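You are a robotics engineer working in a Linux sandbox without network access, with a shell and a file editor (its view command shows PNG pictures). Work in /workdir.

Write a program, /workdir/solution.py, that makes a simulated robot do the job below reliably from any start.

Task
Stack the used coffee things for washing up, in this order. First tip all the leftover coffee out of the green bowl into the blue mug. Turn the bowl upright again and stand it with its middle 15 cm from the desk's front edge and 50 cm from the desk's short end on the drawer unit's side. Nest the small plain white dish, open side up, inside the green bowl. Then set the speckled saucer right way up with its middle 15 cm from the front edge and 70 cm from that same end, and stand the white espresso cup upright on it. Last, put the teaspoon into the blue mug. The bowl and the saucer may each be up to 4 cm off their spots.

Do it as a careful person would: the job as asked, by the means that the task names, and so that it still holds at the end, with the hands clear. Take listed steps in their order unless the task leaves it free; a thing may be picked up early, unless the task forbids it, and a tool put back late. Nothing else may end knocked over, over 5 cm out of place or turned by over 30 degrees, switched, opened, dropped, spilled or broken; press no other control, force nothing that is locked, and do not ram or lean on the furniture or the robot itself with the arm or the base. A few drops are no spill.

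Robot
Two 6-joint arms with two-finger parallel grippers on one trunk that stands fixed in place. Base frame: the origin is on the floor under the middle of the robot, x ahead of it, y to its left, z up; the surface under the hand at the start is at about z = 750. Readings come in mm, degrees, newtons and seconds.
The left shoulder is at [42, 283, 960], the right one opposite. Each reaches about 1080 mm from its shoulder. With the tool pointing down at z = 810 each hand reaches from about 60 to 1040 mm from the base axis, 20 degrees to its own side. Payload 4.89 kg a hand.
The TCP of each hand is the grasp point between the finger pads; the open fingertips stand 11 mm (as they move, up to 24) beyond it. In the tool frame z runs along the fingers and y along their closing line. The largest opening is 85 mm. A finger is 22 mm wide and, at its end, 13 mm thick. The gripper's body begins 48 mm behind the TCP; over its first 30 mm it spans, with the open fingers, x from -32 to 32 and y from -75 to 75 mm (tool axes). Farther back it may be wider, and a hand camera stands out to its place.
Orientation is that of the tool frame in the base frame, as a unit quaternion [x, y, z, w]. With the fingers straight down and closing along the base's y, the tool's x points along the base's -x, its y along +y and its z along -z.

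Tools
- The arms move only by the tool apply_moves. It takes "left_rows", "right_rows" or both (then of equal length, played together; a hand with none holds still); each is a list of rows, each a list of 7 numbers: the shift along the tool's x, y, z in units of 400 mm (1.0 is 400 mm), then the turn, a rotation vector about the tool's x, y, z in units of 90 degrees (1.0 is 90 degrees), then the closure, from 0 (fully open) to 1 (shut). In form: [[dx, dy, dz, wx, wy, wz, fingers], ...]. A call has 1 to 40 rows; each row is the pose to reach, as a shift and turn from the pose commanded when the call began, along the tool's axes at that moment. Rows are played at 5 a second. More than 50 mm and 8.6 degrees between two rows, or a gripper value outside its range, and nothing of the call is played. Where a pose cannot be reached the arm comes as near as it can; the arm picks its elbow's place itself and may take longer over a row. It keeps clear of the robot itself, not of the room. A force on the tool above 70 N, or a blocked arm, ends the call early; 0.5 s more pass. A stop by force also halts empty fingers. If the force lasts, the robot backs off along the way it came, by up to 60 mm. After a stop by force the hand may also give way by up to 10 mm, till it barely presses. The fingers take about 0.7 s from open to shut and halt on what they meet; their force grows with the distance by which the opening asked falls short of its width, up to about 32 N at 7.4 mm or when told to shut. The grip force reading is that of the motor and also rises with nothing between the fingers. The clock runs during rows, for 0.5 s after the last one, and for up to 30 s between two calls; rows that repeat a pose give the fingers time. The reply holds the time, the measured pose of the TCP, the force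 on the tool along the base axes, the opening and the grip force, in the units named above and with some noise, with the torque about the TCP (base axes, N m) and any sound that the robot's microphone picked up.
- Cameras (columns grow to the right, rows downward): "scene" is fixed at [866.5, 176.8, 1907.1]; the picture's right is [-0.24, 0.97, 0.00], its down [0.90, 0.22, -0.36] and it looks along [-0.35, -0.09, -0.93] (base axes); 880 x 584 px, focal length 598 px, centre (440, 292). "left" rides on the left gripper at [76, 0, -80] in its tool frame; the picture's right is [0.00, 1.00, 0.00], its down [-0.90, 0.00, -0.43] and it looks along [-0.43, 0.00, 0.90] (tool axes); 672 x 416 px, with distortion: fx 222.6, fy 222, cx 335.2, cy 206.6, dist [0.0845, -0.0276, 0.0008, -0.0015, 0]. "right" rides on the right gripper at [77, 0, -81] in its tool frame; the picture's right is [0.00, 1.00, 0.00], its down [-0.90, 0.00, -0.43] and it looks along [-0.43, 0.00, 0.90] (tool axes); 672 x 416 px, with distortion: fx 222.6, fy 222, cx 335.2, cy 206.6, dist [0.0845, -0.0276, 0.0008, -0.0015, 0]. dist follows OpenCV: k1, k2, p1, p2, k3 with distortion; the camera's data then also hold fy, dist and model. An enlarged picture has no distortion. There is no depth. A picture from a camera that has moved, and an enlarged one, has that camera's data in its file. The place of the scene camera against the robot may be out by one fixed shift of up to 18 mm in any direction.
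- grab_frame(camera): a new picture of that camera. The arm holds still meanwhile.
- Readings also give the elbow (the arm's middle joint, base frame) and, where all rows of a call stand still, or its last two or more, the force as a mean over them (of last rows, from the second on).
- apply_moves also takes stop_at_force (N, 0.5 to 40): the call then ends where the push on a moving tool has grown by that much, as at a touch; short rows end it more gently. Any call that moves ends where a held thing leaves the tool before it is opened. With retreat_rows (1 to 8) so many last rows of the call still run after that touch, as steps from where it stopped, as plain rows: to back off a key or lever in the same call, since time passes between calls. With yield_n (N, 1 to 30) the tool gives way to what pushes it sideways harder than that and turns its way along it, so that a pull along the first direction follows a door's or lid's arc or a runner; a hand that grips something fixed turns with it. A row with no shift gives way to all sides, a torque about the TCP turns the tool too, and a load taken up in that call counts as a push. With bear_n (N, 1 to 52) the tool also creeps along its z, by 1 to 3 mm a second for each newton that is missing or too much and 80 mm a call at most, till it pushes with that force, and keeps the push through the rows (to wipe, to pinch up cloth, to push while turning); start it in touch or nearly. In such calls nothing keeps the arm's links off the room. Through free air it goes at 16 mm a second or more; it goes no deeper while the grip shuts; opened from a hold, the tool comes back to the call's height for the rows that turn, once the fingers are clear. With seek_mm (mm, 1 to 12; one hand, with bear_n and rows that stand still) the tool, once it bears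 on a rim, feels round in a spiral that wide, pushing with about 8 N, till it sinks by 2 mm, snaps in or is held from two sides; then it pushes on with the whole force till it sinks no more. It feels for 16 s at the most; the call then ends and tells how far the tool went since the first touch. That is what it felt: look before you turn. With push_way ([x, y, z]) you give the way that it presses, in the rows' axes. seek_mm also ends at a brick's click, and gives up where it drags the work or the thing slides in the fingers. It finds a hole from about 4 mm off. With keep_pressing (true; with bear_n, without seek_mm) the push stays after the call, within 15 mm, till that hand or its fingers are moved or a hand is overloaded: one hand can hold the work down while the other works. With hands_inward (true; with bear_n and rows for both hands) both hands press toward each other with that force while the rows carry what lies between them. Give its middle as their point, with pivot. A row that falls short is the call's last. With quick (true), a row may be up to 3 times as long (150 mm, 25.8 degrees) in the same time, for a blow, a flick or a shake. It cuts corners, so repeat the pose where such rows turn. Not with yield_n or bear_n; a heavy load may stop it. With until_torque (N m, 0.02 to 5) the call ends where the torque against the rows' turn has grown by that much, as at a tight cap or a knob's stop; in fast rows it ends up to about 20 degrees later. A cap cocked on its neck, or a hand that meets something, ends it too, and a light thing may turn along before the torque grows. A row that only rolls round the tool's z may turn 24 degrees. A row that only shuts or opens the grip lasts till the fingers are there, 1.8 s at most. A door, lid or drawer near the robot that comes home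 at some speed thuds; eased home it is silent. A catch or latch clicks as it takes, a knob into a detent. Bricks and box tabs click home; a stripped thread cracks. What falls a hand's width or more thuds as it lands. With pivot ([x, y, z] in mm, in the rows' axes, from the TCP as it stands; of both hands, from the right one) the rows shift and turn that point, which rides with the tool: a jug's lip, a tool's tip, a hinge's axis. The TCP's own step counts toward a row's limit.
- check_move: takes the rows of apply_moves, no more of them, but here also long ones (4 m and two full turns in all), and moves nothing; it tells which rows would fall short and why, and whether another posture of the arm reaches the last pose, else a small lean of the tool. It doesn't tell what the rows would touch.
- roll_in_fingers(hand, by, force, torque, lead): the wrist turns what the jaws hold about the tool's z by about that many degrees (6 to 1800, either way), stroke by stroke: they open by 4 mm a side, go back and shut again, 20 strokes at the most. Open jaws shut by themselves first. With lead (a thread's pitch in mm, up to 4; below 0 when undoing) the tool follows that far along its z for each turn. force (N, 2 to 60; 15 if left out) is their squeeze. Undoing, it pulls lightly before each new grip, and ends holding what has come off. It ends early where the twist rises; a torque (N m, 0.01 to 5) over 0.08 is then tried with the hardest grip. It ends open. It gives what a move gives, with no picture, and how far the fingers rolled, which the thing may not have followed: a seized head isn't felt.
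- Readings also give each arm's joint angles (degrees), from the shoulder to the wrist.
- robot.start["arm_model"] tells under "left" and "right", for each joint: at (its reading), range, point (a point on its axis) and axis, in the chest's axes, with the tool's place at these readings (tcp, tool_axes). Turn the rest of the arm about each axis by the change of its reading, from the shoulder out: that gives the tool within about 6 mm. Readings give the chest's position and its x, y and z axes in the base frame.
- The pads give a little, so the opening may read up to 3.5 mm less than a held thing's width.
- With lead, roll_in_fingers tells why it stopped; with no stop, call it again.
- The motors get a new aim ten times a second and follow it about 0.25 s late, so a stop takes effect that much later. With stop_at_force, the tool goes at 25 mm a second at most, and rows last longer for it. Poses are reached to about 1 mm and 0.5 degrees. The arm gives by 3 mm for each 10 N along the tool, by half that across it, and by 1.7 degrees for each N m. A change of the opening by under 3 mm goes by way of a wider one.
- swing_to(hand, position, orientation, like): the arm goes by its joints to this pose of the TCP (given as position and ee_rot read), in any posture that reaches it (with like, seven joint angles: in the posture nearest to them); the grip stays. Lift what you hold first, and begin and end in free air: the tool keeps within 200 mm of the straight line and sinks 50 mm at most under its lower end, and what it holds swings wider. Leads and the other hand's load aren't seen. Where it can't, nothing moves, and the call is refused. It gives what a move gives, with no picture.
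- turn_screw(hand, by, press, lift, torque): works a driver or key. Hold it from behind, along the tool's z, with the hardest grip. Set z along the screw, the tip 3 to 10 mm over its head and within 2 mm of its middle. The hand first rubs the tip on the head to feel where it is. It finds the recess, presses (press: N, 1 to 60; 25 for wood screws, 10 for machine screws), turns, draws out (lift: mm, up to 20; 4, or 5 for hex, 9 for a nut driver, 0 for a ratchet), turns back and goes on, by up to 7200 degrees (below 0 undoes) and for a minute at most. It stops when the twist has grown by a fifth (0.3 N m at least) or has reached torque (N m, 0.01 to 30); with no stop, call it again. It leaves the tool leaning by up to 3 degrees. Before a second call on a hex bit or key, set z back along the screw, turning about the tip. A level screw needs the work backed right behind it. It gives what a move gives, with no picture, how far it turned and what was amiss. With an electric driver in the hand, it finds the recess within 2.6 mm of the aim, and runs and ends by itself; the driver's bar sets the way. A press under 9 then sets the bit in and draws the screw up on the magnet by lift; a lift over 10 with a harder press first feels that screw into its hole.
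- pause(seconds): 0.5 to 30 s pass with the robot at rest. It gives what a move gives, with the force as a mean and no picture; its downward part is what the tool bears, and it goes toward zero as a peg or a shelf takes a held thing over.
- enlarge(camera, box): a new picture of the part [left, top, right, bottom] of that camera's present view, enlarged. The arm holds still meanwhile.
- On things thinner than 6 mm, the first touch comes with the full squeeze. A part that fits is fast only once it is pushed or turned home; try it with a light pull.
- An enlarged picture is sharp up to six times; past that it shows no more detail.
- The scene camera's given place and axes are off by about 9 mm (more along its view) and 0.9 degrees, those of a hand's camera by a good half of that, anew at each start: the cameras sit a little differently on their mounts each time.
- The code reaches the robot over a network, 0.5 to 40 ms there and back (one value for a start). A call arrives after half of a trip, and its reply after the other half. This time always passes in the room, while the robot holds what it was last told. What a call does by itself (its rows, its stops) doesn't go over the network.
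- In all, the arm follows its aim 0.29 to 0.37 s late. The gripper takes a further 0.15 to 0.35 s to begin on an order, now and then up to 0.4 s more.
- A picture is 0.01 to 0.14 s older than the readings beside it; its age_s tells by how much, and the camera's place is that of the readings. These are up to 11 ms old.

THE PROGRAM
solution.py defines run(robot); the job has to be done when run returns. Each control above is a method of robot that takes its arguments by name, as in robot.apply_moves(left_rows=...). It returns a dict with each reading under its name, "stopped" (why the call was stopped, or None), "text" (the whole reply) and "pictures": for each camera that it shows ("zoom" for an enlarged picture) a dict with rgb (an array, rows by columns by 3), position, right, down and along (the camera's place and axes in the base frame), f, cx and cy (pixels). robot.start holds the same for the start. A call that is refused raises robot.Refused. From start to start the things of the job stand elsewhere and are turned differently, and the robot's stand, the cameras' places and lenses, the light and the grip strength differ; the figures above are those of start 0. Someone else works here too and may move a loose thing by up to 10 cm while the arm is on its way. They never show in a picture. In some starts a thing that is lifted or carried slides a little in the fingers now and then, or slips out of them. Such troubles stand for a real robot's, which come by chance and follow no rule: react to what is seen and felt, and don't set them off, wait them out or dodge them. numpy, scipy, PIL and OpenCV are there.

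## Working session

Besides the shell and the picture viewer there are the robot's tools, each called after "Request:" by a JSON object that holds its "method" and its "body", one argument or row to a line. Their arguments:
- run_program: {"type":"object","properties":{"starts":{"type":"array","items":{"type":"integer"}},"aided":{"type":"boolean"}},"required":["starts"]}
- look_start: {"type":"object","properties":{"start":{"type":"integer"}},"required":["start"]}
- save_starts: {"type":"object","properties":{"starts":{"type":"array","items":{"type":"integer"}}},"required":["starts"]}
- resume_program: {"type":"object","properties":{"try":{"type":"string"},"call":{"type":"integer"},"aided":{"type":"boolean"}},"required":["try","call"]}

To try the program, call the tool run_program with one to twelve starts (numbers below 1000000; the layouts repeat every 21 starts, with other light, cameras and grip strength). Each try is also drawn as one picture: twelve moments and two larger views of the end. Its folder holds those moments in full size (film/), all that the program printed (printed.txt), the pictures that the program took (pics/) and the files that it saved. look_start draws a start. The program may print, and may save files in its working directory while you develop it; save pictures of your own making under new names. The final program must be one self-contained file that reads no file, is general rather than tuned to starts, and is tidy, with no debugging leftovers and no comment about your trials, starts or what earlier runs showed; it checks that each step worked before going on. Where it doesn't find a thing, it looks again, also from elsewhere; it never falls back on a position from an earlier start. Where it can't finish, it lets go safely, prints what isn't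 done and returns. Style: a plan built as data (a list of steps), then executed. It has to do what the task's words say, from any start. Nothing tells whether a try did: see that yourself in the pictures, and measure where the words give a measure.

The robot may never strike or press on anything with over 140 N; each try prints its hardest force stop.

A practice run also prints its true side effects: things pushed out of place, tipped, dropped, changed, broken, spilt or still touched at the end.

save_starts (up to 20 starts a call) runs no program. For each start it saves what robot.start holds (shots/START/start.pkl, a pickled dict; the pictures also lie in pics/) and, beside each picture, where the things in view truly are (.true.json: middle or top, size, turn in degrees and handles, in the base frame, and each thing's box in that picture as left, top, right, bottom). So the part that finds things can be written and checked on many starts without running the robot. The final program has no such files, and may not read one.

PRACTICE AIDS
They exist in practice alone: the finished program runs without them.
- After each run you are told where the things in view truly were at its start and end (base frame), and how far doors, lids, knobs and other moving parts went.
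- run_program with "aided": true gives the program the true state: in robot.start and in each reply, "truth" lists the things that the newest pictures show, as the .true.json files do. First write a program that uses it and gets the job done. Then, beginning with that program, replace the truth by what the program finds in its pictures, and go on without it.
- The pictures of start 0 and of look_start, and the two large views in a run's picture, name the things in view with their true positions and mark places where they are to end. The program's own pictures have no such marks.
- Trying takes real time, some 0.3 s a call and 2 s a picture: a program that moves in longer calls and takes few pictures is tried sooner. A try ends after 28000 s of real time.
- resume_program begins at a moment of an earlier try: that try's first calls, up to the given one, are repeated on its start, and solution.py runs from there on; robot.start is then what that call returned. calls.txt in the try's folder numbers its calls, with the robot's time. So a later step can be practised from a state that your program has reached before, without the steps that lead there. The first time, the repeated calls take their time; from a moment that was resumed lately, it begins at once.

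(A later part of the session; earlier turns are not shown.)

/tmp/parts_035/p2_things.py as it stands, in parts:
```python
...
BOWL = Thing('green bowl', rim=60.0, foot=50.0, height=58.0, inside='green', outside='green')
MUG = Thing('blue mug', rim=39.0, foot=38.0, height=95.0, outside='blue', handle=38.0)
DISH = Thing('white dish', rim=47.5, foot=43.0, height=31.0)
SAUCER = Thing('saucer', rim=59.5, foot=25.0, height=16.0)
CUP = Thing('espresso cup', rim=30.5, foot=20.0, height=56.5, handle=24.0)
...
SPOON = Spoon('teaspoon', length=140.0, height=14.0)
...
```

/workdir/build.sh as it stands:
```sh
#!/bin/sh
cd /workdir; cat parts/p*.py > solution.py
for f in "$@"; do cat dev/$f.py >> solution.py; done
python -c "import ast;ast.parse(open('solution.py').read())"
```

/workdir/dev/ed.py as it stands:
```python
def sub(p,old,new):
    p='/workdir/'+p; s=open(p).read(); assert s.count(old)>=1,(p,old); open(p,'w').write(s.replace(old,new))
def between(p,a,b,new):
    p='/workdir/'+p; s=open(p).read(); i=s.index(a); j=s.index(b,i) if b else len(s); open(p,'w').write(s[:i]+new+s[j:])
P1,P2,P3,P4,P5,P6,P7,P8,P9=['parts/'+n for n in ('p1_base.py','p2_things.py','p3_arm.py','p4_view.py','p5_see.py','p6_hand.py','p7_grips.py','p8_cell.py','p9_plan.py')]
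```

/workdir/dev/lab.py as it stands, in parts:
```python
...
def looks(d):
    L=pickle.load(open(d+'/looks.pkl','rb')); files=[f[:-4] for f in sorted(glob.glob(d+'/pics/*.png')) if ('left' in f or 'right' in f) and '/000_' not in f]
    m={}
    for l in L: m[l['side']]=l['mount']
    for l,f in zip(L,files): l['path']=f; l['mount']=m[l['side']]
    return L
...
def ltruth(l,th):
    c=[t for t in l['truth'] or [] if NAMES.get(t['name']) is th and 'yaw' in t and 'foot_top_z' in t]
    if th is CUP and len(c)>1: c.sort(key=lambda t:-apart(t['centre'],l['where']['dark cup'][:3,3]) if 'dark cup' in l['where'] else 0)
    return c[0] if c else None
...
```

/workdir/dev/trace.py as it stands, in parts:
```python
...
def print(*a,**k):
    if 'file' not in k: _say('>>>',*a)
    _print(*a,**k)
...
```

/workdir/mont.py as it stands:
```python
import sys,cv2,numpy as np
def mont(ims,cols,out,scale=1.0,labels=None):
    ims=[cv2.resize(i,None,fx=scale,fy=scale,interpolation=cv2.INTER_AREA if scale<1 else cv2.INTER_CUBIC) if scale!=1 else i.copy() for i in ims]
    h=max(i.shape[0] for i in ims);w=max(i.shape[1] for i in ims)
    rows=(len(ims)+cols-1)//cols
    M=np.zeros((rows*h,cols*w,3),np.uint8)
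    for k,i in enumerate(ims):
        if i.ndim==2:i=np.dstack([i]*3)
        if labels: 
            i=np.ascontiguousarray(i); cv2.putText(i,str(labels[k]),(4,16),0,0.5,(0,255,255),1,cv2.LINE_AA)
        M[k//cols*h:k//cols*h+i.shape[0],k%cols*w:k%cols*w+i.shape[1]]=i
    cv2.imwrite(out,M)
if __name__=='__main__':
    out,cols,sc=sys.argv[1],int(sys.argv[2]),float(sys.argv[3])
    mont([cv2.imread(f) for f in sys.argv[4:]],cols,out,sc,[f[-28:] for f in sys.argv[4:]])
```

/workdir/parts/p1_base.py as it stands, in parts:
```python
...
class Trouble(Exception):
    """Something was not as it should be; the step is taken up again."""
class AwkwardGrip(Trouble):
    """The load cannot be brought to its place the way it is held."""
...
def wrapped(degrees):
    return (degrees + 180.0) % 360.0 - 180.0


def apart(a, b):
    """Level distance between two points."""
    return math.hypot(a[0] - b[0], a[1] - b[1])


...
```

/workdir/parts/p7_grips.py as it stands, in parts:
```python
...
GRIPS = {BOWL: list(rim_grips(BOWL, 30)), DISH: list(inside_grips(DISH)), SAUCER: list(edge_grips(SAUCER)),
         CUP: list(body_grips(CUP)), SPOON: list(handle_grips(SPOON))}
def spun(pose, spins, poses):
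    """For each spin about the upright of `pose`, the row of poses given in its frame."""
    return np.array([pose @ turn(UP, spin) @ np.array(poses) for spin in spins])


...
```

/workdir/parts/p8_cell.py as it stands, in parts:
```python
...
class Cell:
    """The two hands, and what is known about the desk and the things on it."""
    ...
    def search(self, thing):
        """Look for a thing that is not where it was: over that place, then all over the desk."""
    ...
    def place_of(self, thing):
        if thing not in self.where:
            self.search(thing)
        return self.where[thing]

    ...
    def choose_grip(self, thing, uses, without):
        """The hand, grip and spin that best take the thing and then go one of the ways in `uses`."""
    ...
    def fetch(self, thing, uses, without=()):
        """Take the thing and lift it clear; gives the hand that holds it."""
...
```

```bash
cd /workdir; cat /tmp/bash_jobs.1000/51da57d2c123/stdout; grep "seed 106" v/m2.txt | cut -c1-400; cat v/m1.txt v/m2.txt | awk '{for(i=1;i<=NF;i++) if($i=="cpu" && $(i+1)>40) print}' | cut -c1-170
```

```text
155
seed 233 teaspoon [69. 47.] gap 66 at 599 560 | 2 172s 73calls cpu 10 bowl:r3/120 dish:l3/135 saucer:l0/285 cup:r3/225 put the teaspoon into the blue mug: there is no room to take the teaspoon not yet done: put the teaspoon into the blue mug put the teaspoon i
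seed 106 teaspoon [61. -7.] gap 59 at 591 583 | 1 224s 96calls cpu 103 bowl:r3/60 dish:l1/150 saucer:l0/285 cup:r3/180 teaspoon:l20/0 put the teaspoon into the blue mug: there is no room to bring the teaspoon
seed 38 blue mug [ 56. -25.] gap 118 at 95 929 | 17 214s 91calls cpu 85 bowl:r3/315 dish:l3/15 saucer:l0/285 cup:r4/210 teaspoon:r0/0
seed 43 white dish [-36. -50.] gap 33 at 499 489 | 1 207s 91calls cpu 88 bowl:r3/60 dish:l1/120 saucer:l0/285 cup:r3/180 teaspoon:r19/0
seed 59 white dish [-79.  39.] gap 61 at 569 524 | 17 213s 91calls cpu 72 bowl:r3/315 dish:l1/30 saucer:l0/285 cup:r4/210 teaspoon:r0/0
seed 127 green bowl [-29.  92.] gap 59 at 265 550 | 1 212s 92calls cpu 88 bowl:r3/75 dish:l1/150 saucer:l0/285 cup:r3/180 teaspoon:r19/0
seed 143 green bowl [-85.  51.] gap 84 at 235 544 | 17 216s 91calls cpu 91 bowl:r3/330 dish:l3/15 saucer:l0/285 cup:r4/210 teaspoon:r0/0
seed 148 blue mug [ -6. -87.] gap 140 at 80 965 | 1 212s 92calls cpu 80 bowl:r3/60 dish:l1/150 saucer:l0/285 cup:r3/180 teaspoon:r19/0
seed 164 blue mug [67. 33.] gap 107 at 105 870 | 17 212s 91calls cpu 80 bowl:r3/315 dish:l3/15 saucer:l0/285 cup:r4/210 teaspoon:r0/0
seed 106 teaspoon [61. -7.] gap 59 at 591 583 | 1 224s 96calls cpu 103 bowl:r3/60 dish:l1/150 saucer:l0/285 cup:r3/180 teaspoon:l20/0 put the teaspoon into the blue mug: 
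seed 185 white dish [-48.  58.] gap 26 at 600 505 | 17 214s 91calls cpu 84 bowl:r3/315 dish:l3/30 saucer:l0/285 cup:r4/210 teaspoon:r0/0
seed 211 espresso cup [-29. -60.] gap 67 at 539 850 | 1 210s 92calls cpu 83 bowl:r3/60 dish:l1/150 saucer:l0/285 cup:r1/150 teaspoon:r19/0
seed 227 espresso cup [ 44. -59.] gap 28 at 636 861 | 17 211s 91calls cpu 84 bowl:r3/315 dish:l3/15 saucer:l0/285 cup:r3/45 teaspoon:r0/0
seed 232 teaspoon [-67. -22.] gap 16 at 463 598 | 1 211s 92calls cpu 89 bowl:r3/60 dish:l1/150 saucer:l0/285 cup:r3/180 teaspoon:r13/0
seed 248 teaspoon [ 7. 81.] gap 56 at 457 529 | 17 215s 91calls cpu 83 bowl:r3/315 dish:l3/15 saucer:l0/285 cup:r4/210 teaspoon:r0/0
```

```bash
cd /workdir; cat > /tmp/e.py <<'EOF'
exec(open('/workdir/dev/ed.py').read())
between(P8,"    def choose_grip(","    def fetch(",'''    def choose_grip(self, thing, uses, without):
        """The hand, grip and spin that best take the thing and then go one of the ways in `uses`.
        A grip that serves none of them comes last; it can at least bring the thing nearer."""
        choices = []
        for hand, grip in itertools.product(self.hands, GRIPS[thing]):
            ways = spun(self.place_of(thing), grip.spins, [grip.hover, grip.entry, grip.pose])
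            marks = self.marks(hand, ways, grip.opening, [thing, *without])
            if marks.max() > 0:
                best, *spare = np.sort(self.marks(hand, uses @ grip.pose, grip.opening, [thing, *without]))[:-4:-1]
                mark = marks.max() + max(best, -200) + np.clip(spare, 0, 50).sum() / 10 - grip.cost
                choices.append((mark, hand, grip, grip.spins[marks.argmax()]))
        if not choices:
            raise Trouble(f'there is no room to take the {thing.name}')
        return max(choices, key=lambda choice: choice[0])[1:]

''')
EOF
python /tmp/e.py; cat > dev/x4.py <<'EOF'
_B=Cell.bring; _ONCE={BOWL,SPOON,CUP,SAUCER}
def _bring(s,hand,ways,without=()):
    if hand.load in _ONCE: _ONCE.discard(hand.load); raise AwkwardGrip('forced')
    return _B(s,hand,ways,without)
Cell.bring=_bring
_E=execute
def execute(cell,plan):
    _E(cell,plan); print('SHIFT')
    plan[1].along-=60; plan[3].depth+=50; plan[3].along-=20; plan[-1].looked=False
    return _E(cell,plan)
EOF
./build.sh trace x4
```

```text
(no output)
```

Request:
{"method": "run_program", "body": {
  "starts": [2,12],
  "aided": true
}}

```text
start 2: the program ran to its end; ended at 721 s after 375 calls; force stops 0; side effects: none; picture: runs/036_start2/film.png
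truly, at the start (base frame, mm): slop bowl middle [699.0, -46.0, 779.0], turned 100.0 degrees; mug middle [477.0, -385.0, 797.0], turned -129.0 degrees; side desk top top [600.0, 50.0, 750.0], turned -90.0 degrees; sugar dish middle [935.0, 160.0, 765.0], turned -90.0 degrees; saucer middle [845.0, -125.0, 758.0], turned -90.0 degrees; espresso cup middle [968.0, -202.0, 778.0], turned 168.0 degrees; teaspoon middle [930.0, -7.0, 757.0], turned -172.0 degrees; tuner power button middle [697.0, -302.0, 770.0], slid to -0.0 (shut 0.0, open 2.0); chromatic tuner middle [715.0, -270.0, 758.0], turned -96.0 degrees; pick middle [809.0, -296.0, 750.0], turned -36.0 degrees; pick middle [796.0, -254.0, 750.0], turned 147.0 degrees; pick middle [701.0, -165.0, 751.0], turned 112.0 degrees; bass c piano key middle [840.0, -529.0, 777.0], slid to -0.0 (shut 0.0, open 6.0); bass d piano key middle [840.0, -549.0, 777.0], slid to -0.0 (shut 0.0, open 6.0); bass c sharp piano key middle [860.0, -538.0, 781.0], slid to -0.0 (shut 0.0, open 6.0); pick middle [735.0, -142.0, 751.0], turned 9.0 degrees
truly, at the end (base frame, mm): slop bowl middle [709.0, -23.0, 779.0], turned 49.0 degrees; mug middle [477.0, -385.0, 797.0], turned -129.0 degrees; side desk top top [600.0, 50.0, 750.0], turned -90.0 degrees; sugar dish middle [707.0, -17.0, 769.0], turned -71.0 degrees; saucer middle [549.0, -94.0, 758.0], turned -60.0 degrees; espresso cup middle [536.0, -87.0, 783.0], turned 152.0 degrees; teaspoon middle [710.0, 188.0, 757.0], turned 178.0 degrees; a tuning key middle [519.0, -699.0, 773.0], turned to -0.0 degrees (shut 0.0, open 540.0); e tuning key middle [508.0, -751.0, 773.0], turned to -0.0 degrees (shut 0.0, open 540.0)
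truly, parts that move: tuner power button slides from 0 (shut) to 2 (open) mm: -0 at the start, -0 to -0 on the way, -0 at the end; bass c piano key slides from 0 (shut) to 6 (open) mm: -0 at the start, -0 to -0 on the way, -0 at the end; bass d piano key slides from 0 (shut) to 6 (open) mm: -0 at the start, -0 to -0 on the way, -0 at the end; bass c sharp piano key slides from 0 (shut) to 6 (open) mm: -0 at the start, -0 to -0 on the way, -0 at the end; bass e piano key slides from 0 (shut) to 6 (open) mm: -0 at the start, -0 to -0 on the way, -0 at the end; top drawer unit drawer slides from 0 (shut) to 455 (open) mm: 0 at the start, 0 to 0 on the way, 0 at the end; desk lamp switch slides from 0 (shut) to 2 (open) mm: -0 at the start, -0 to -0 on the way, -0 at the end; a tuning key turns from 0 (shut) to 540 (open) degrees: -0 at the start, -0 to -0 on the way, -0 at the end
 in the green bowl
stand the white dish in the green bowl: the green bowl is nowhere to be seen
not yet done: stand the white dish in the green bowl
done: stand the green bowl 15 cm from the front edge and 50 cm from the end
done: stand the white dish in the green bowl
stand the saucer 15 cm from the front edge and 70 cm from the end: forced
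not yet done: stand the saucer 15 cm from the front edge and 70 cm from the end
stand the saucer 15 cm from the front edge and 70 cm from the end: the saucer is not in the fingers
not yet done: stand the saucer 15 cm from the front edge and 70 cm from the end
done: stand the saucer 15 cm from the front edge and 70 cm from the end
stand the espresso cup in the saucer: forced
not yet done: stand the espresso cup in the saucer
done: stand the espresso cup in the saucer
put the teaspoon into the blue mug: forced
not yet done: put the teaspoon into the blue mug
put the teaspoon into the blue mug: the teaspoon is not in the fingers
done: put the teaspoon into the blue mug
done: look over the stacks once more
SHIFT
stand the green bowl 15 cm from the front edge and 44 cm from the end: the fingers met something on their way to the white dish
not yet done: stand the green bowl 15 cm from the front edge and 44 cm from the end
stand the green bowl 15 cm from the front edge and 44 cm from the end: there is no room to bring the green bowl
not yet done: stand the green bowl 15 cm from the front edge and 44 cm from the end
stand the green bowl 15 cm from the front edge and 44 cm from the end: there is no room to bring the green bowl
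not yet done: stand the green bowl 15 cm from the front edge and 44 cm from the end
stand the green bowl 15 cm from the front edge and 44 cm from the end: there is no room to bring the green bowl
not yet done: stand the green bowl 15 cm from the front edge and 44 cm from the end
stand the green bowl 15 cm from the front edge and 44 cm from the end: there is no room to bring the green bowl
not yet done: stand the green bowl 15 cm from the front edge and 44 cm from the end
stand the green bowl 15 cm from the front edge and 44 cm from the end: there is no room to bring the green bowl
not yet done: stand the green bowl 15 cm from the front edge and 44 cm from the end
NOT DONE: stand the green bowl 15 cm from the front edge and 44 cm from the end
NOT DONE: stand the white dish in the green bowl
NOT DONE: stand the saucer 20 cm from the front edge and 68 cm from the end
NOT DONE: look over the stacks once more

start 12: the program ran to its end; ended at 621 s after 318 calls; force stops 0; side effects: none; picture: runs/036_start12/film.png
truly, at the start (base frame, mm): slop bowl middle [653.0, 30.0, 779.0], turned 179.0 degrees; mug middle [420.0, -272.0, 797.0], turned 165.0 degrees; side desk top top [550.0, 100.0, 750.0], turned -90.0 degrees; sugar dish middle [885.0, 210.0, 765.0], turned -90.0 degrees; saucer middle [795.0, -75.0, 758.0], turned -90.0 degrees; espresso cup middle [910.0, -150.0, 778.0], turned -130.0 degrees; teaspoon middle [883.0, 83.0, 757.0], turned -24.0 degrees; tuner power button middle [647.0, -252.0, 770.0], slid to -0.0 (shut 0.0, open 2.0); chromatic tuner middle [665.0, -220.0, 758.0], turned -96.0 degrees; bass c piano key middle [790.0, -479.0, 777.0], slid to -0.0 (shut 0.0, open 6.0); pick middle [759.0, -246.0, 750.0], turned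 -36.0 degrees; pick middle [746.0, -204.0, 750.0], turned 147.0 degrees; bass d piano key middle [790.0, -499.0, 777.0], slid to -0.0 (shut 0.0, open 6.0); bass c sharp piano key middle [810.0, -488.0, 781.0], slid to -0.0 (shut 0.0, open 6.0); bass e piano key middle [791.0, -520.0, 777.0], slid to -0.0 (shut 0.0, open 6.0); bass d sharp piano key middle [811.0, -510.0, 781.0], slid to -0.0 (shut 0.0, open 6.0)
truly, at the end (base frame, mm): slop bowl middle [498.0, 240.0, 779.0], turned 95.0 degrees; mug middle [420.0, -272.0, 797.0], turned 165.0 degrees; side desk top top [550.0, 100.0, 750.0], turned -90.0 degrees; sugar dish middle [497.0, 246.0, 769.0], turned -73.0 degrees; saucer middle [499.0, -46.0, 758.0], turned -95.0 degrees; espresso cup middle [499.0, -57.0, 783.0], turned -90.0 degrees; teaspoon middle [424.0, -285.0, 819.0], turned 7.0 degrees; a tuning key middle [469.0, -649.0, 773.0], turned to -0.0 degrees (shut 0.0, open 540.0); e tuning key middle [458.0, -701.0, 773.0], turned to -0.0 degrees (shut 0.0, open 540.0); d tuning key middle [556.0, -638.0, 773.0], turned to 0.0 degrees (shut 0.0, open 540.0); g tuning key middle [569.0, -693.0, 773.0], turned to 0.0 degrees (shut 0.0, open 540.0)
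truly, parts that move: tuner power button slides from 0 (shut) to 2 (open) mm: -0 at the start, -0 to -0 on the way, -0 at the end; bass c piano key slides from 0 (shut) to 6 (open) mm: -0 at the start, -0 to -0 on the way, -0 at the end; bass d piano key slides from 0 (shut) to 6 (open) mm: -0 at the start, -0 to -0 on the way, -0 at the end; bass c sharp piano key slides from 0 (shut) to 6 (open) mm: -0 at the start, -0 to -0 on the way, -0 at the end; bass e piano key slides from 0 (shut) to 6 (open) mm: -0 at the start, -0 to -0 on the way, -0 at the end; bass d sharp piano key slides from 0 (shut) to 6 (open) mm: -0 at the start, -0 to -0 on the way, -0 at the end; g tuning key turns from 0 (shut) to 540 (open) degrees: 0 at the start, 0 to 0 on the way, 0 at the end; top drawer unit drawer slides from 0 (shut) to 455 (open) mm: 0 at the start, 0 to 0 on the way, 0 at the end
m from the end: stopped in row 9 (right hand): the held thing left the tool; the commanded pose is now the measured one
not yet done: stand the saucer 15 cm from the front edge and 70 cm from the end
stand the saucer 15 cm from the front edge and 70 cm from the end: forced
not yet done: stand the saucer 15 cm from the front edge and 70 cm from the end
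done: stand the saucer 15 cm from the front edge and 70 cm from the end
stand the espresso cup in the saucer: forced
not yet done: stand the espresso cup in the saucer
done: stand the espresso cup in the saucer
put the teaspoon into the blue mug: forced
not yet done: put the teaspoon into the blue mug
put the teaspoon into the blue mug: the teaspoon is not in the fingers
not yet done: put the teaspoon into the blue mug
put the teaspoon into the blue mug: the teaspoon does not stay in one place
not yet done: put the teaspoon into the blue mug
not yet done: put the teaspoon into the blue mug
put the teaspoon into the blue mug: there is no room to take the teaspoon
not yet done: put the teaspoon into the blue mug
put the teaspoon into the blue mug: there is no room to take the teaspoon
not yet done: put the teaspoon into the blue mug
SHIFT
stand the green bowl 15 cm from the front edge and 44 cm from the end: the fingers met something on their way to the white dish
not yet done: stand the green bowl 15 cm from the front edge and 44 cm from the end
done: stand the green bowl 15 cm from the front edge and 44 cm from the end
stand the white dish in the green bowl: there is no room to take the white dish
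not yet done: stand the white dish in the green bowl
stand the white dish in the green bowl: there is no room to take the white dish
not yet done: stand the white dish in the green bowl
stand the white dish in the green bowl: there is no room to take the white dish
not yet done: stand the white dish in the green bowl
stand the white dish in the green bowl: there is no room to take the white dish
not yet done: stand the white dish in the green bowl
stand the white dish in the green bowl: there is no room to take the white dish
not yet done: stand the white dish in the green bowl
stand the white dish in the green bowl: there is no room to take the white dish
not yet done: stand the white dish in the green bowl
NOT DONE: stand the white dish in the green bowl
NOT DONE: stand the saucer 20 cm from the front edge and 68 cm from the end
NOT DONE: put the teaspoon into the blue mug
NOT DONE: look over the stacks once more
```

```bash
cd /workdir; python dev/sum.py $(ls -dt runs/* | head -2) | grep -v forced
```

```text
== runs/036_start2
   203.8 >>> stand the white dish in the green bowl: the green bowl is nowhere to be seen
   332.6 >>> stand the saucer 15 cm from the front edge and 70 cm from the end: the saucer is not in the fingers
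   532.2 >>> put the teaspoon into the blue mug: the teaspoon is not in the fingers
   551.1 >>> SHIFT
   560.0 >>> stand the green bowl 15 cm from the front edge and 44 cm from the end: the fingers met something on their way to the white dish
   585.4 >>> stand the green bowl 15 cm from the front edge and 44 cm from the end: there is no room to bring the green bowl
   615.5 >>> stand the green bowl 15 cm from the front edge and 44 cm from the end: there is no room to bring the green bowl
   643.7 >>> stand the green bowl 15 cm from the front edge and 44 cm from the end: there is no room to bring the green bowl
   673.1 >>> stand the green bowl 15 cm from the front edge and 44 cm from the end: there is no room to bring the green bowl
   702.9 >>> stand the green bowl 15 cm from the front edge and 44 cm from the end: there is no room to bring the green bowl
   721.0 >>> NOT DONE: stand the green bowl 15 cm from the front edge and 44 cm from the end
   721.0 >>> NOT DONE: stand the white dish in the green bowl
   721.0 >>> NOT DONE: stand the saucer 20 cm from the front edge and 68 cm from the end
   721.0 >>> NOT DONE: look over the stacks once more
   29.7 green bowl right #3 225; 78.6 green bowl right #3 15; 133.8 white dish left #3 45; 170.9 white dish left #0 0; 218.5 green bowl left #0 180; 223.2 green bowl left #0 180; 246.7 white dish left #0 15; 273.6 saucer right #1 120; 360.6 saucer right #1 105; 400; 430; 466.9 teaspoon right #24 0; 517.8 teaspoon left #13 0; 551.1 white dish right #0 30; 564.6 green bowl left #3 60; 601.0 green bowl left #3 0; 629.1 green bowl left #3 15; 658.5 green bowl left #3 15; 688.1 green bowl left #3 0;
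   holds green[1.6, -4.0, -8.6] tilt 2.5 spoon_in0.43 spoon_in0.13 spoon_in0.49
   119 look 15 green bowl slid [0. 0. 5.] tilt 2
   156..158 green bowl moved [549.0, 105.0, 779.0] -> [552.0, 181.0, 779.0] tilt 0
   158..171 green bowl moved [552.0, 181.0, 779.0] -> [560.0, 231.0, 779.0] tilt 0
   587..601 white dish moved [554.0, 114.0, 791.0] -> [707.0, 53.0, 770.0] tilt 1
   646..658 white dish moved [705.0, 56.0, 793.0] -> [708.0, -18.0, 769.0] tilt 0
== runs/036_start12
   183.2 >>> stand the saucer 15 cm from the front edge and 70 cm from the end: the saucer is not in the fingers
   202.9 >>> stand the saucer 15 cm from the front edge and 70 cm from the end: stopped in row 9 (right hand): the held thing left the tool; the commanded pose is now the me
   359.8 >>> put the teaspoon into the blue mug: the teaspoon is not in the fingers
   443.2 >>> put the teaspoon into the blue mug: the teaspoon does not stay in one place
   521.1 >>> put the teaspoon into the blue mug: there is no room to take the teaspoon
   528.0 >>> put the teaspoon into the blue mug: there is no room to take the teaspoon
   529.7 >>> SHIFT
   538.2 >>> stand the green bowl 15 cm from the front edge and 44 cm from the end: the fingers met something on their way to the white dish
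   609.7 >>> stand the white dish in the green bowl: there is no room to take the white dish
   612.0 >>> stand the white dish in the green bowl: there is no room to take the white dish
   613.7 >>> stand the white dish in the green bowl: there is no room to take the white dish
   615.5 >>> stand the white dish in the green bowl: there is no room to take the white dish
   617.3 >>> stand the white dish in the green bowl: there is no room to take the white dish
   619.0 >>> stand the white dish in the green bowl: there is no room to take the white dish
   620.8 >>> NOT DONE: stand the white dish in the green bowl
   620.8 >>> NOT DONE: stand the saucer 20 cm from the front edge and 68 cm from the end
   620.8 >>> NOT DONE: put the teaspoon into the blue mug
   620.8 >>> NOT DONE: look over the stacks once more
   27.7 green bowl right #3 240; 76.1 green bowl right #3 15; 128.7 white dish left #2 255; 163.7 saucer right #1 135; 189.7 saucer right #1 0; 210.6 saucer right #1 0; 242.4 saucer right #1 0; 273; 301; 335.6 teaspoon left #0 0; 371.9 teaspoon right #7 0; 387.6 teaspoon left #1 0; 400.0 teaspoon left #0 0; 408.1 teaspoon right #18 0; 451.0 teaspoon left #0 0; 529.7 white dish left #0 45; 542.7 green bowl left #3 270; 570.8 white dish left #0 45;
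   holds spoon_in0.31 spoon_in0.1 spoon_in0.39 spoon_in0.25
   546..558 white dish moved [497.0, 157.0, 769.0] -> [497.0, 166.0, 791.0] tilt 2
   558..560 white dish moved [497.0, 166.0, 791.0] -> [497.0, 247.0, 799.0] tilt 4
```

```bash
cd /workdir; awk '$1>140 && $1<222' runs/036_start2/trace.txt | cut -c1-150
```

```text
 143.5     l apply 18 [919.0, 145.0, 892.0] w 45.3 ff 0.0 F [-0.8, -0.7, -0.3] 
 143.5 find white dish look 18 0.0s ([934.8, 161.8, 750.0], 0) err [-0.2, 1.8] yaw 90 tilt 0
 145.5     l apply 6 [936.0, 163.0, 816.0] w 45.3 ff 0.0 F [-0.3, 0.2, -0.3] 
 147.8     l apply 7 [935.0, 162.0, 779.0] w 45.3 ff 0.1 F [-0.4, -0.8, -0.3] 
 149.3     l apply 1 [935.0, 162.0, 779.0] w 66.1 ff 0.1 F [-0.6, 0.0, -0.5] 
 151.0     l apply 5 [935.0, 162.0, 803.0] w 66.1 ff 0.0 F [-0.1, 0.0, -1.0] 
 151.0 hold white dish look 19 off [0.4, 0.3, 2.3] tilt 0.6 err [-0.3, 0.2, 0.9] tilt 0.8 true 1
 155.9     l apply 19 [554.0, 124.0, 925.0] w 66.1 ff 0.1 F [0.4, -0.7, -2.0] 
 155.9 find green bowl look 20 0.0s ([549.3, 105.7, 750.0], 180) err [0.3, 0.7] yaw 142 tilt 0
 158.1     l apply 5 [552.0, 107.0, 856.0] w 66.1 ff 0.0 F [0.4, -0.1, -0.5] 
 159.8     l pause 0 [552.0, 107.0, 856.0] w 66.1 ff 0.0 F [-0.2, -0.6, -1.0] 
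 159.8 hold white dish look 21 off [0.4, 0.3, 2.3] tilt 0.6 err [-0.6, 0.2, 1.2] tilt 0.3 true 1
 161.7     l apply 6 [549.0, 104.0, 823.0] w 67.6 ff 0.2 F [-0.2, -0.7, 1.9] 
 163.5     l apply 5 [550.0, 107.0, 799.0] w 67.3 ff 0.1 F [0.2, -0.7, -0.1] 
 165.2     l apply 1 [550.0, 107.0, 798.0] w 45.7 ff 0.1 F [0.5, -0.1, 0.0] 
 167.2     l apply 7 [551.0, 106.0, 837.0] w 45.7 ff 0.0 F [0.5, 0.3, -0.1] 
 169.1     l apply 6 [544.0, 85.0, 911.0] w 45.7 ff 0.1 F [-0.4, -0.4, -0.4] 
 170.9     l apply 5 [543.0, 76.0, 943.0] w 45.7 ff 0.0 F [0.1, -0.1, 0.0] 
 170.9 find white dish look 22 0.1s ([551.2, 120.9, 755.0], 75) err [-0.8, -2.1] yaw 134 tilt 0
 170.9 >>> not yet done: stand the white dish in the green bowl
 170.9 grip white dish left # 0 spin 0.0 0.6s
 173.2     l apply 4 [550.0, 121.0, 904.0] w 45.7 ff 0.1 F [-0.4, -0.4, 0.1] 
 173.2 find green bowl look 23 0.1s None 
 173.2 find white dish look 23 0.1s ([551.4, 122.6, 755.0], 75) err [-0.6, -0.4] yaw 134 tilt 0
 175.4     l apply 6 [552.0, 123.0, 824.0] w 45.7 ff 0.1 F [1.0, 0.6, -0.6] 
 177.8     l apply 7 [552.0, 122.0, 785.0] w 45.7 ff 0.0 F [-0.5, -0.5, -0.4] 
 179.3     l apply 1 [552.0, 122.0, 785.0] w 68.1 ff 0.0 F [-0.7, 0.4, -1.2] 
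 181.0     l apply 5 [553.0, 122.0, 808.0] w 68.1 ff 0.0 F [-0.1, 1.0, -1.2] 
 181.0 hold white dish look 24 off [0.4, 0.7, -1.0] tilt 1.0 err [-0.6, 0.5, 1.2] tilt 1.1 true 1
 183.6     l apply 7 [569.0, 178.0, 874.0] w 68.1 ff 0.1 F [-0.6, -0.8, -1.6] 
 183.6 find green bowl look 25 0.1s None 
 186.1     l apply 7 [550.0, 179.0, 990.0] w 68.1 ff 0.1 F [-0.4, 0.0, -1.1] 
 186.1 find green bowl look 26 0.1s None 
 188.1     r apply 1 [333.0, -560.0, 1120.0] w 85.3 ff 0.0 F [0.3, -0.1, -0.5] 
 190.9     r apply 10 [502.0, -320.0, 1078.0] w 85.3 ff 0.1 F [0.1, 0.5, -0.3] 
 194.4     r apply 13 [763.0, -220.0, 1060.0] w 85.3 ff 0.0 F [0.4, -1.2, -0.1] 
 198.3     r apply 15 [714.0, -139.0, 1041.0] w 85.3 ff 0.1 F [1.0, 0.0, 0.1] 
 198.3 find green bowl look 29 0.9s None 
 203.8     r apply 17 [330.0, -564.0, 1118.0] w 85.3 ff 0.0 F [1.3, -0.4, -0.2] 
 203.8 find green bowl look 29 0.3s None 
 203.8 >>> stand the white dish in the green bowl: the green bowl is nowhere to be seen
 205.8     l pause 0 [550.0, 179.0, 990.0] w 68.1 ff 0.1 F [-0.7, -1.2, -1.9] 
 205.8 hold white dish look 30 off [0.5, 0.8, -1.5] tilt 1.2 err [-0.8, 0.8, 1.5] tilt 0.3 true 0
 205.8 >>> not yet done: stand the white dish in the green bowl
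 209.9     l apply 13 [707.0, 185.0, 810.0] w 68.1 ff 0.1 F [0.7, 0.4, -1.2] 
 210.8     l apply 1 [710.0, 184.0, 809.0] w 68.1 ff 0.2 F [-0.9, 0.2, -1.0] 
 212.8     l apply 6 [709.0, 184.0, 783.0] w 67.8 ff 0.1 F [0.4, 0.3, -0.1] stopped in row 6 (left hand): the force on the tool changed by as much as 
 214.5     l apply 1 [709.0, 184.0, 784.0] w 45.1 ff 0.1 F [0.4, -0.9, -0.1] 
 216.6     l apply 7 [708.0, 182.0, 821.0] w 45.1 ff 0.0 F [-0.1, 0.1, 0.5] 
 218.5     l apply 6 [710.0, 182.0, 901.0] w 45.1 ff 0.1 F [0.4, -0.3, -0.5] 
 218.5 grip green bowl left # 0 spin 180.0 0.8s
 221.1     l apply 5 [623.0, 106.0, 924.0] w 34.4 ff 0.1 F [-0.1, -1.4, 0.5] 
 221.1 find green bowl look 31 0.1s None 
```

```bash
cd /workdir; cat > dev/t26.py <<'EOF'
exec(open('/workdir/dev/lab.py').read())
for d in sorted(glob.glob('runs/*')):
    if not os.path.exists(d+'/looks.pkl') or not os.path.exists(d+'/trace.txt'): continue
    try: L=looks(d)
    except Exception as e: continue
    last={}; tr=[(float(m[1]),m[2],np.array(eval(m[3]))) for m in (re.match(r'\s*([\d.]+)\s+([lr]) apply \d+ (\[.*?\])',l) for l in open(d+'/trace.txt')) if m]
    for i,l in enumerate(L):
        for th in (BOWL,MUG,DISH,SAUCER,CUP,SPOON):
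            t=ltruth(l,th)
            if l['load']==th.name: last.pop(th,None); continue
            if not t or (th is CUP and ('dark cup' not in l['where'] or apart(t['centre'],l['where']['dark cup'][:3,3])<20)): continue
            c=np.array(t['centre'])
            if th in last and apart(c,last[th][1])>20:
                t0,c0,y0=last[th]
                print(d[5:],th.name,'%.0f..%.0f'%(t0,l['t']),(c-c0).round().astype(int),'yaw',round(wrapped(t['yaw']-y0)),'load',l['load'],'dist',[int(np.linalg.norm(p-c0)) for tt,s,p in tr if t0-0.2<=tt<=l['t']][:8])
            last[th]=(l['t'],c,t['yaw'])
EOF
python dev/t26.py; awk '$1>60 && $1<100' runs/035_start119/trace.txt | grep "apply" | python -c "
import sys,re,numpy as np
for l in sys.stdin:
    p=np.array(eval(re.search(r'\[.*?\]',l)[0])); print(l[:50],int(np.linalg.norm(p-[405,-208,797])))"
```

```text
012_start4 espresso cup 62..70 [  -5 -100    0] yaw 30 load green bowl dist [240, 610, 587]
012_start4 espresso cup 84..87 [  5 100   0] yaw -30 load None dist [746, 375]
012_start4 espresso cup 87..91 [  -5 -100    0] yaw 30 load None dist [349, 394]
012_start4 espresso cup 126..129 [  5 100   0] yaw -30 load None dist [745, 375]
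012_start4 espresso cup 129..133 [  -5 -100    0] yaw 30 load None dist [348, 396]
018_start4 espresso cup 216..221 [409 -88  -5] yaw -35 load None dist [172, 422]
018_start4 espresso cup 229..235 [-409   88    5] yaw 35 load teaspoon dist [199, 501]
019_start28 saucer 169..186 [ 16 -94   0] yaw 0 load None dist [149, 84, 79, 62, 62, 62, 133, 368]
027_start35 saucer 151..166 [-54  45   0] yaw -29 load None dist [151, 88, 85, 66, 65, 65, 135, 147]
027_start43 espresso cup 185..199 [-84  20   0] yaw -4 load None dist [134, 55, 18, 18, 18, 103, 133]
032_start28 green bowl 280..299 [19 14  0] yaw -1 load None dist [428, 431, 413, 395, 396, 375, 434]
032_start28 white dish 280..299 [20 13  0] yaw -1 load None dist [428, 432, 414, 394, 396, 376, 437]
036_start12 white dish 558..560 [ 0 81  8] yaw -15 load green bowl dist [60, 136]
036_start2 green bowl 156..158 [ 3 76  0] yaw 1 load white dish dist [147, 77]
036_start2 green bowl 158..171 [ 8 50  0] yaw 4 load None dist [106, 88, 76, 76, 94, 163, 194]
036_start2 white dish 587..601 [153 -61 -21] yaw 30 load None dist [158, 160, 154, 153, 163, 206, 238]
036_start2 white dish 646..658 [  3 -74 -24] yaw -15 load None dist [47, 48, 26, 26, 52, 128, 171]
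  63.7     r apply 23 [630.0, 43.0, 923.0] w 33.6  359
  65.9     r apply 6 [637.0, 48.0, 844.0] w 33.6 f 348
  68.4     r apply 7 [641.0, 54.0, 802.0] w 33.6 f 352
  70.0     r apply 1 [641.0, 55.0, 802.0] w 5.0 ff 353
  71.7     r apply 5 [641.0, 54.0, 827.0] w 5.0 ff 353
  77.9     r apply 24 [271.0, -91.0, 913.0] w 5.0  212
  80.8     r apply 11 [305.0, -124.0, 971.0] w 5.0 217
  83.5     r apply 8 [338.0, -158.0, 965.0] w 5.0  187
  91.6     r apply 37 [407.0, -226.0, 962.0] w 5.0 165
  98.1     r apply 14 [338.0, -158.0, 965.0] w 5.0 187
```

```bash
cd /workdir; awk '$1>340 && $1<530' runs/036_start12/trace.txt | grep -v "apply 1[0-9]\|apply [5-9] .*w 24" | cut -c1-140 | head -70; awk '$1>515 && $1<545' runs/036_start2/trace.txt | cut -c1-140
```

```text
 340.5 find teaspoon look 46 0.9s ([887.9, 83.4, 750.0], -25) err [4.9, 0.4] yaw -1 tilt 0
 343.3     l apply 6 [860.0, 95.0, 791.0] w 23.4 ff 0.1 F [-0.1, -0.4, -0.3] 
 345.3     l apply 8 [861.0, 96.0, 776.0] w 23.4 ff 0.0 F [1.1, -0.2, 0.6] stopped in row 7 (left hand): the force on the tool changed by as
 346.1     l apply 1 [860.0, 96.0, 777.0] w 23.4 ff 0.1 F [0.2, -0.4, 0.4] 
 347.3     l apply 1 [861.0, 97.0, 777.0] w 7.7 ff 23.9 F [0.8, 0.0, 0.7] 
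 348.9     l apply 5 [860.0, 96.0, 801.0] w 7.7 ff 23.8 F [-0.2, -0.3, 0.1] 
 348.9 >>> put the teaspoon into the blue mug: forced
 350.5     l pause 0 [860.0, 96.0, 801.0] w 7.7 ff 24.4 F [-0.6, 0.0, -0.9] 
 353.2 >>> not yet done: put the teaspoon into the blue mug
 358.6     l apply 23 [440.0, -296.0, 960.0] w 0.1 ff 19.1 F [0.6, 0.4, 0.1] 
 359.8     l apply 1 [439.0, -296.0, 960.0] w 24.0 ff 0.1 F [-0.3, -0.1, 0.2] 
 359.8 >>> put the teaspoon into the blue mug: the teaspoon is not in the fingers
 363.1 spoon_in 0.31 look 49
 367.4 spoon_in 0.1 look 50
 369.3 find teaspoon look 51 0.8s None 
 371.9 find teaspoon look 52 1.0s ([294.4, -142.0, 750.0], -38) err [-559.6, -228.0] yaw -11 tilt 13
 371.9 >>> not yet done: put the teaspoon into the blue mug
 371.9 grip teaspoon right # 7 spin 0.0 2.3s
 385.0     r apply 22 [265.0, -120.0, 868.0] w 23.6 ff 0.0 F [-0.4, 0.0, 0.0] 
 385.0 find teaspoon look 53 0.5s None 
 387.6     r apply 6 [286.0, -125.0, 941.0] w 23.6 ff 0.1 F [0.0, -0.2, -0.1] 
 387.6 find teaspoon look 54 1.4s ([337.4, 121.7, 750.0], -94) err [-516.6, 35.7] yaw -67 tilt 13
 387.6 grip teaspoon left # 1 spin 0.0 2.7s
 400.0 find teaspoon look 55 0.5s ([338.6, 226.4, 750.0], 94) err [-515.4, 140.4] yaw 121 tilt 13
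 400.0 grip teaspoon left # 0 spin 0.0 1.6s
 405.1 find teaspoon look 56 0.9s None 
 408.1 find teaspoon look 57 1.2s ([239.7, 24.7, 750.0], 29) err [-614.3, -61.3] yaw 56 tilt 13
 408.1 grip teaspoon right # 18 spin 0.0 2.5s
 421.0 find teaspoon look 58 0.6s None 
 423.2     r apply 4 [258.0, 35.0, 939.0] w 23.6 ff 0.1 F [0.2, -0.3, 0.2] 
 423.2 find teaspoon look 59 1.5s None 
 427.0     r apply 7 [318.0, 24.0, 925.0] w 23.6 ff 0.0 F [-0.2, 0.2, -0.3] 
 427.0 find teaspoon look 60 1.1s None 
 434.4     l apply 1 [390.0, 350.0, 1100.0] w 85.1 ff 0.0 F [0.0, 1.3, -0.2] 
 435.9     l apply 4 [405.0, 300.0, 1100.0] w 85.1 ff 0.1 F [-1.6, 0.4, -0.3] 
 443.2 find teaspoon look 63 6.0s ([856.6, 88.0, 750.0], -25) err [2.6, 2.0] yaw 2 tilt 13
 443.2 >>> put the teaspoon into the blue mug: the teaspoon does not stay in one place
 451.0 >>> not yet done: put the teaspoon into the blue mug
 451.0 grip teaspoon left # 0 spin 0.0 2.0s
 455.4 find teaspoon look 64 1.4s ([858.7, 87.1, 750.0], -26) err [4.7, 1.1] yaw 0 tilt 13
 461.5     l apply 1 [832.0, 100.0, 778.0] w 24.5 ff 0.0 F [0.2, -0.7, -0.5] 
 462.9     l apply 1 [832.0, 100.0, 777.0] w 7.6 ff 23.6 F [-0.1, -0.2, -0.5] 
 464.5     l apply 5 [832.0, 100.0, 801.0] w 7.6 ff 24.3 F [-0.4, 0.7, 0.6] 
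 471.1     l apply 27 [437.0, -297.0, 960.0] w 3.1 ff 18.9 F [0.5, -1.2, 0.3] 
 471.1 find blue mug look 66 0.1s ([437.1, -277.0, 750.0], 170) err [-1.3, -0.1] yaw 5 tilt 0
 478.0     l apply 30 [436.0, -278.0, 969.0] w 3.1 ff 18.8 F [0.5, 0.5, -0.1] 
 480.1     l apply 7 [440.0, -276.0, 930.0] w 3.1 ff 18.8 F [-0.3, -0.4, -1.0] 
 484.6     l apply 1 [440.0, -276.0, 867.0] w 24.0 ff 0.1 F [0.8, 0.2, 0.5] 
 490.3 spoon_in 0.39 look 67
 492.6 spoon_in 0.25 look 68
 494.5     l apply 1 [505.0, -238.0, 984.0] w 85.2 ff 0.1 F [-0.7, 0.5, 0.0] 
 505.7 find teaspoon look 71 4.3s ([1039.8, 1.0, 750.0], -3) err [615.8, 286.0] yaw -9 tilt 98
 510.9     l apply 1 [664.0, 109.0, 1041.0] w 85.2 ff 0.0 F [-0.5, 0.2, 0.4] 
 521.1 find teaspoon look 74 4.9s ([1008.4, -121.7, 750.0], -87) err [584.4, 163.3] yaw -94 tilt 98
 521.1 >>> not yet done: put the teaspoon into the blue mug
 521.1 >>> put the teaspoon into the blue mug: there is no room to take the teaspoon
 528.0 >>> not yet done: put the teaspoon into the blue mug
 528.0 >>> put the teaspoon into the blue mug: there is no room to take the teaspoon
 529.7 >>> not yet done: put the teaspoon into the blue mug
 529.7 >>> SHIFT
 529.7 grip white dish left # 0 spin 45.0 1.9s
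 517.8     l apply 12 [681.0, 200.0, 938.0] w 80.1 ff 0.2 F [-0.4, -0.2, 0.0] 
 517.8 find teaspoon look 70 0.6s ([709.7, 185.9, 750.0], -180) err [2.7, 2.9] yaw 1 tilt 13
 517.8 >>> not yet done: put the teaspoon into the blue mug
 517.8 grip teaspoon left # 13 spin 0.0 1.7s
 522.5     l apply 7 [729.0, 187.0, 868.0] w 24.6 ff 0.0 F [0.0, 0.6, -0.2] 
 522.5 find teaspoon look 71 0.6s ([709.9, 185.7, 750.0], 180) err [2.9, 2.7] yaw 0 tilt 13
 525.1     l apply 6 [728.0, 186.0, 788.0] w 24.6 ff 0.0 F [-1.0, 0.6, 0.6] 
 527.0     l apply 8 [728.0, 185.0, 775.0] w 24.6 ff 0.1 F [0.5, 0.7, 1.2] stopped in row 7 (left hand): the force on the tool changed by as
 527.9     l apply 1 [728.0, 186.0, 776.0] w 24.6 ff 0.1 F [0.3, 0.8, 0.3] 
 529.2     l apply 1 [728.0, 185.0, 776.0] w 7.9 ff 28.4 F [0.4, 0.4, 0.3] 
 530.9     l apply 5 [728.0, 185.0, 799.0] w 0.1 ff 23.5 F [0.2, -0.4, -0.7] 
 532.2     l apply 1 [728.0, 185.0, 799.0] w 24.0 ff 0.0 F [0.1, -0.6, 0.0] 
 532.2 >>> put the teaspoon into the blue mug: the teaspoon is not in the fingers
 536.7     l apply 11 [728.0, 185.0, 880.0] w 24.0 ff 0.1 F [0.0, 0.2, 0.3] 
 540.2     l apply 13 [389.0, 350.0, 1099.0] w 24.0 ff 0.0 F [-0.1, 0.3, -0.1] 
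 543.2     r apply 11 [475.0, -398.0, 999.0] w 23.9 ff 0.1 F [0.0, -0.1, 0.1] 
 543.2 spoon_in 0.49 look 73
 543.2 >>> done: put the teaspoon into the blue mug
```

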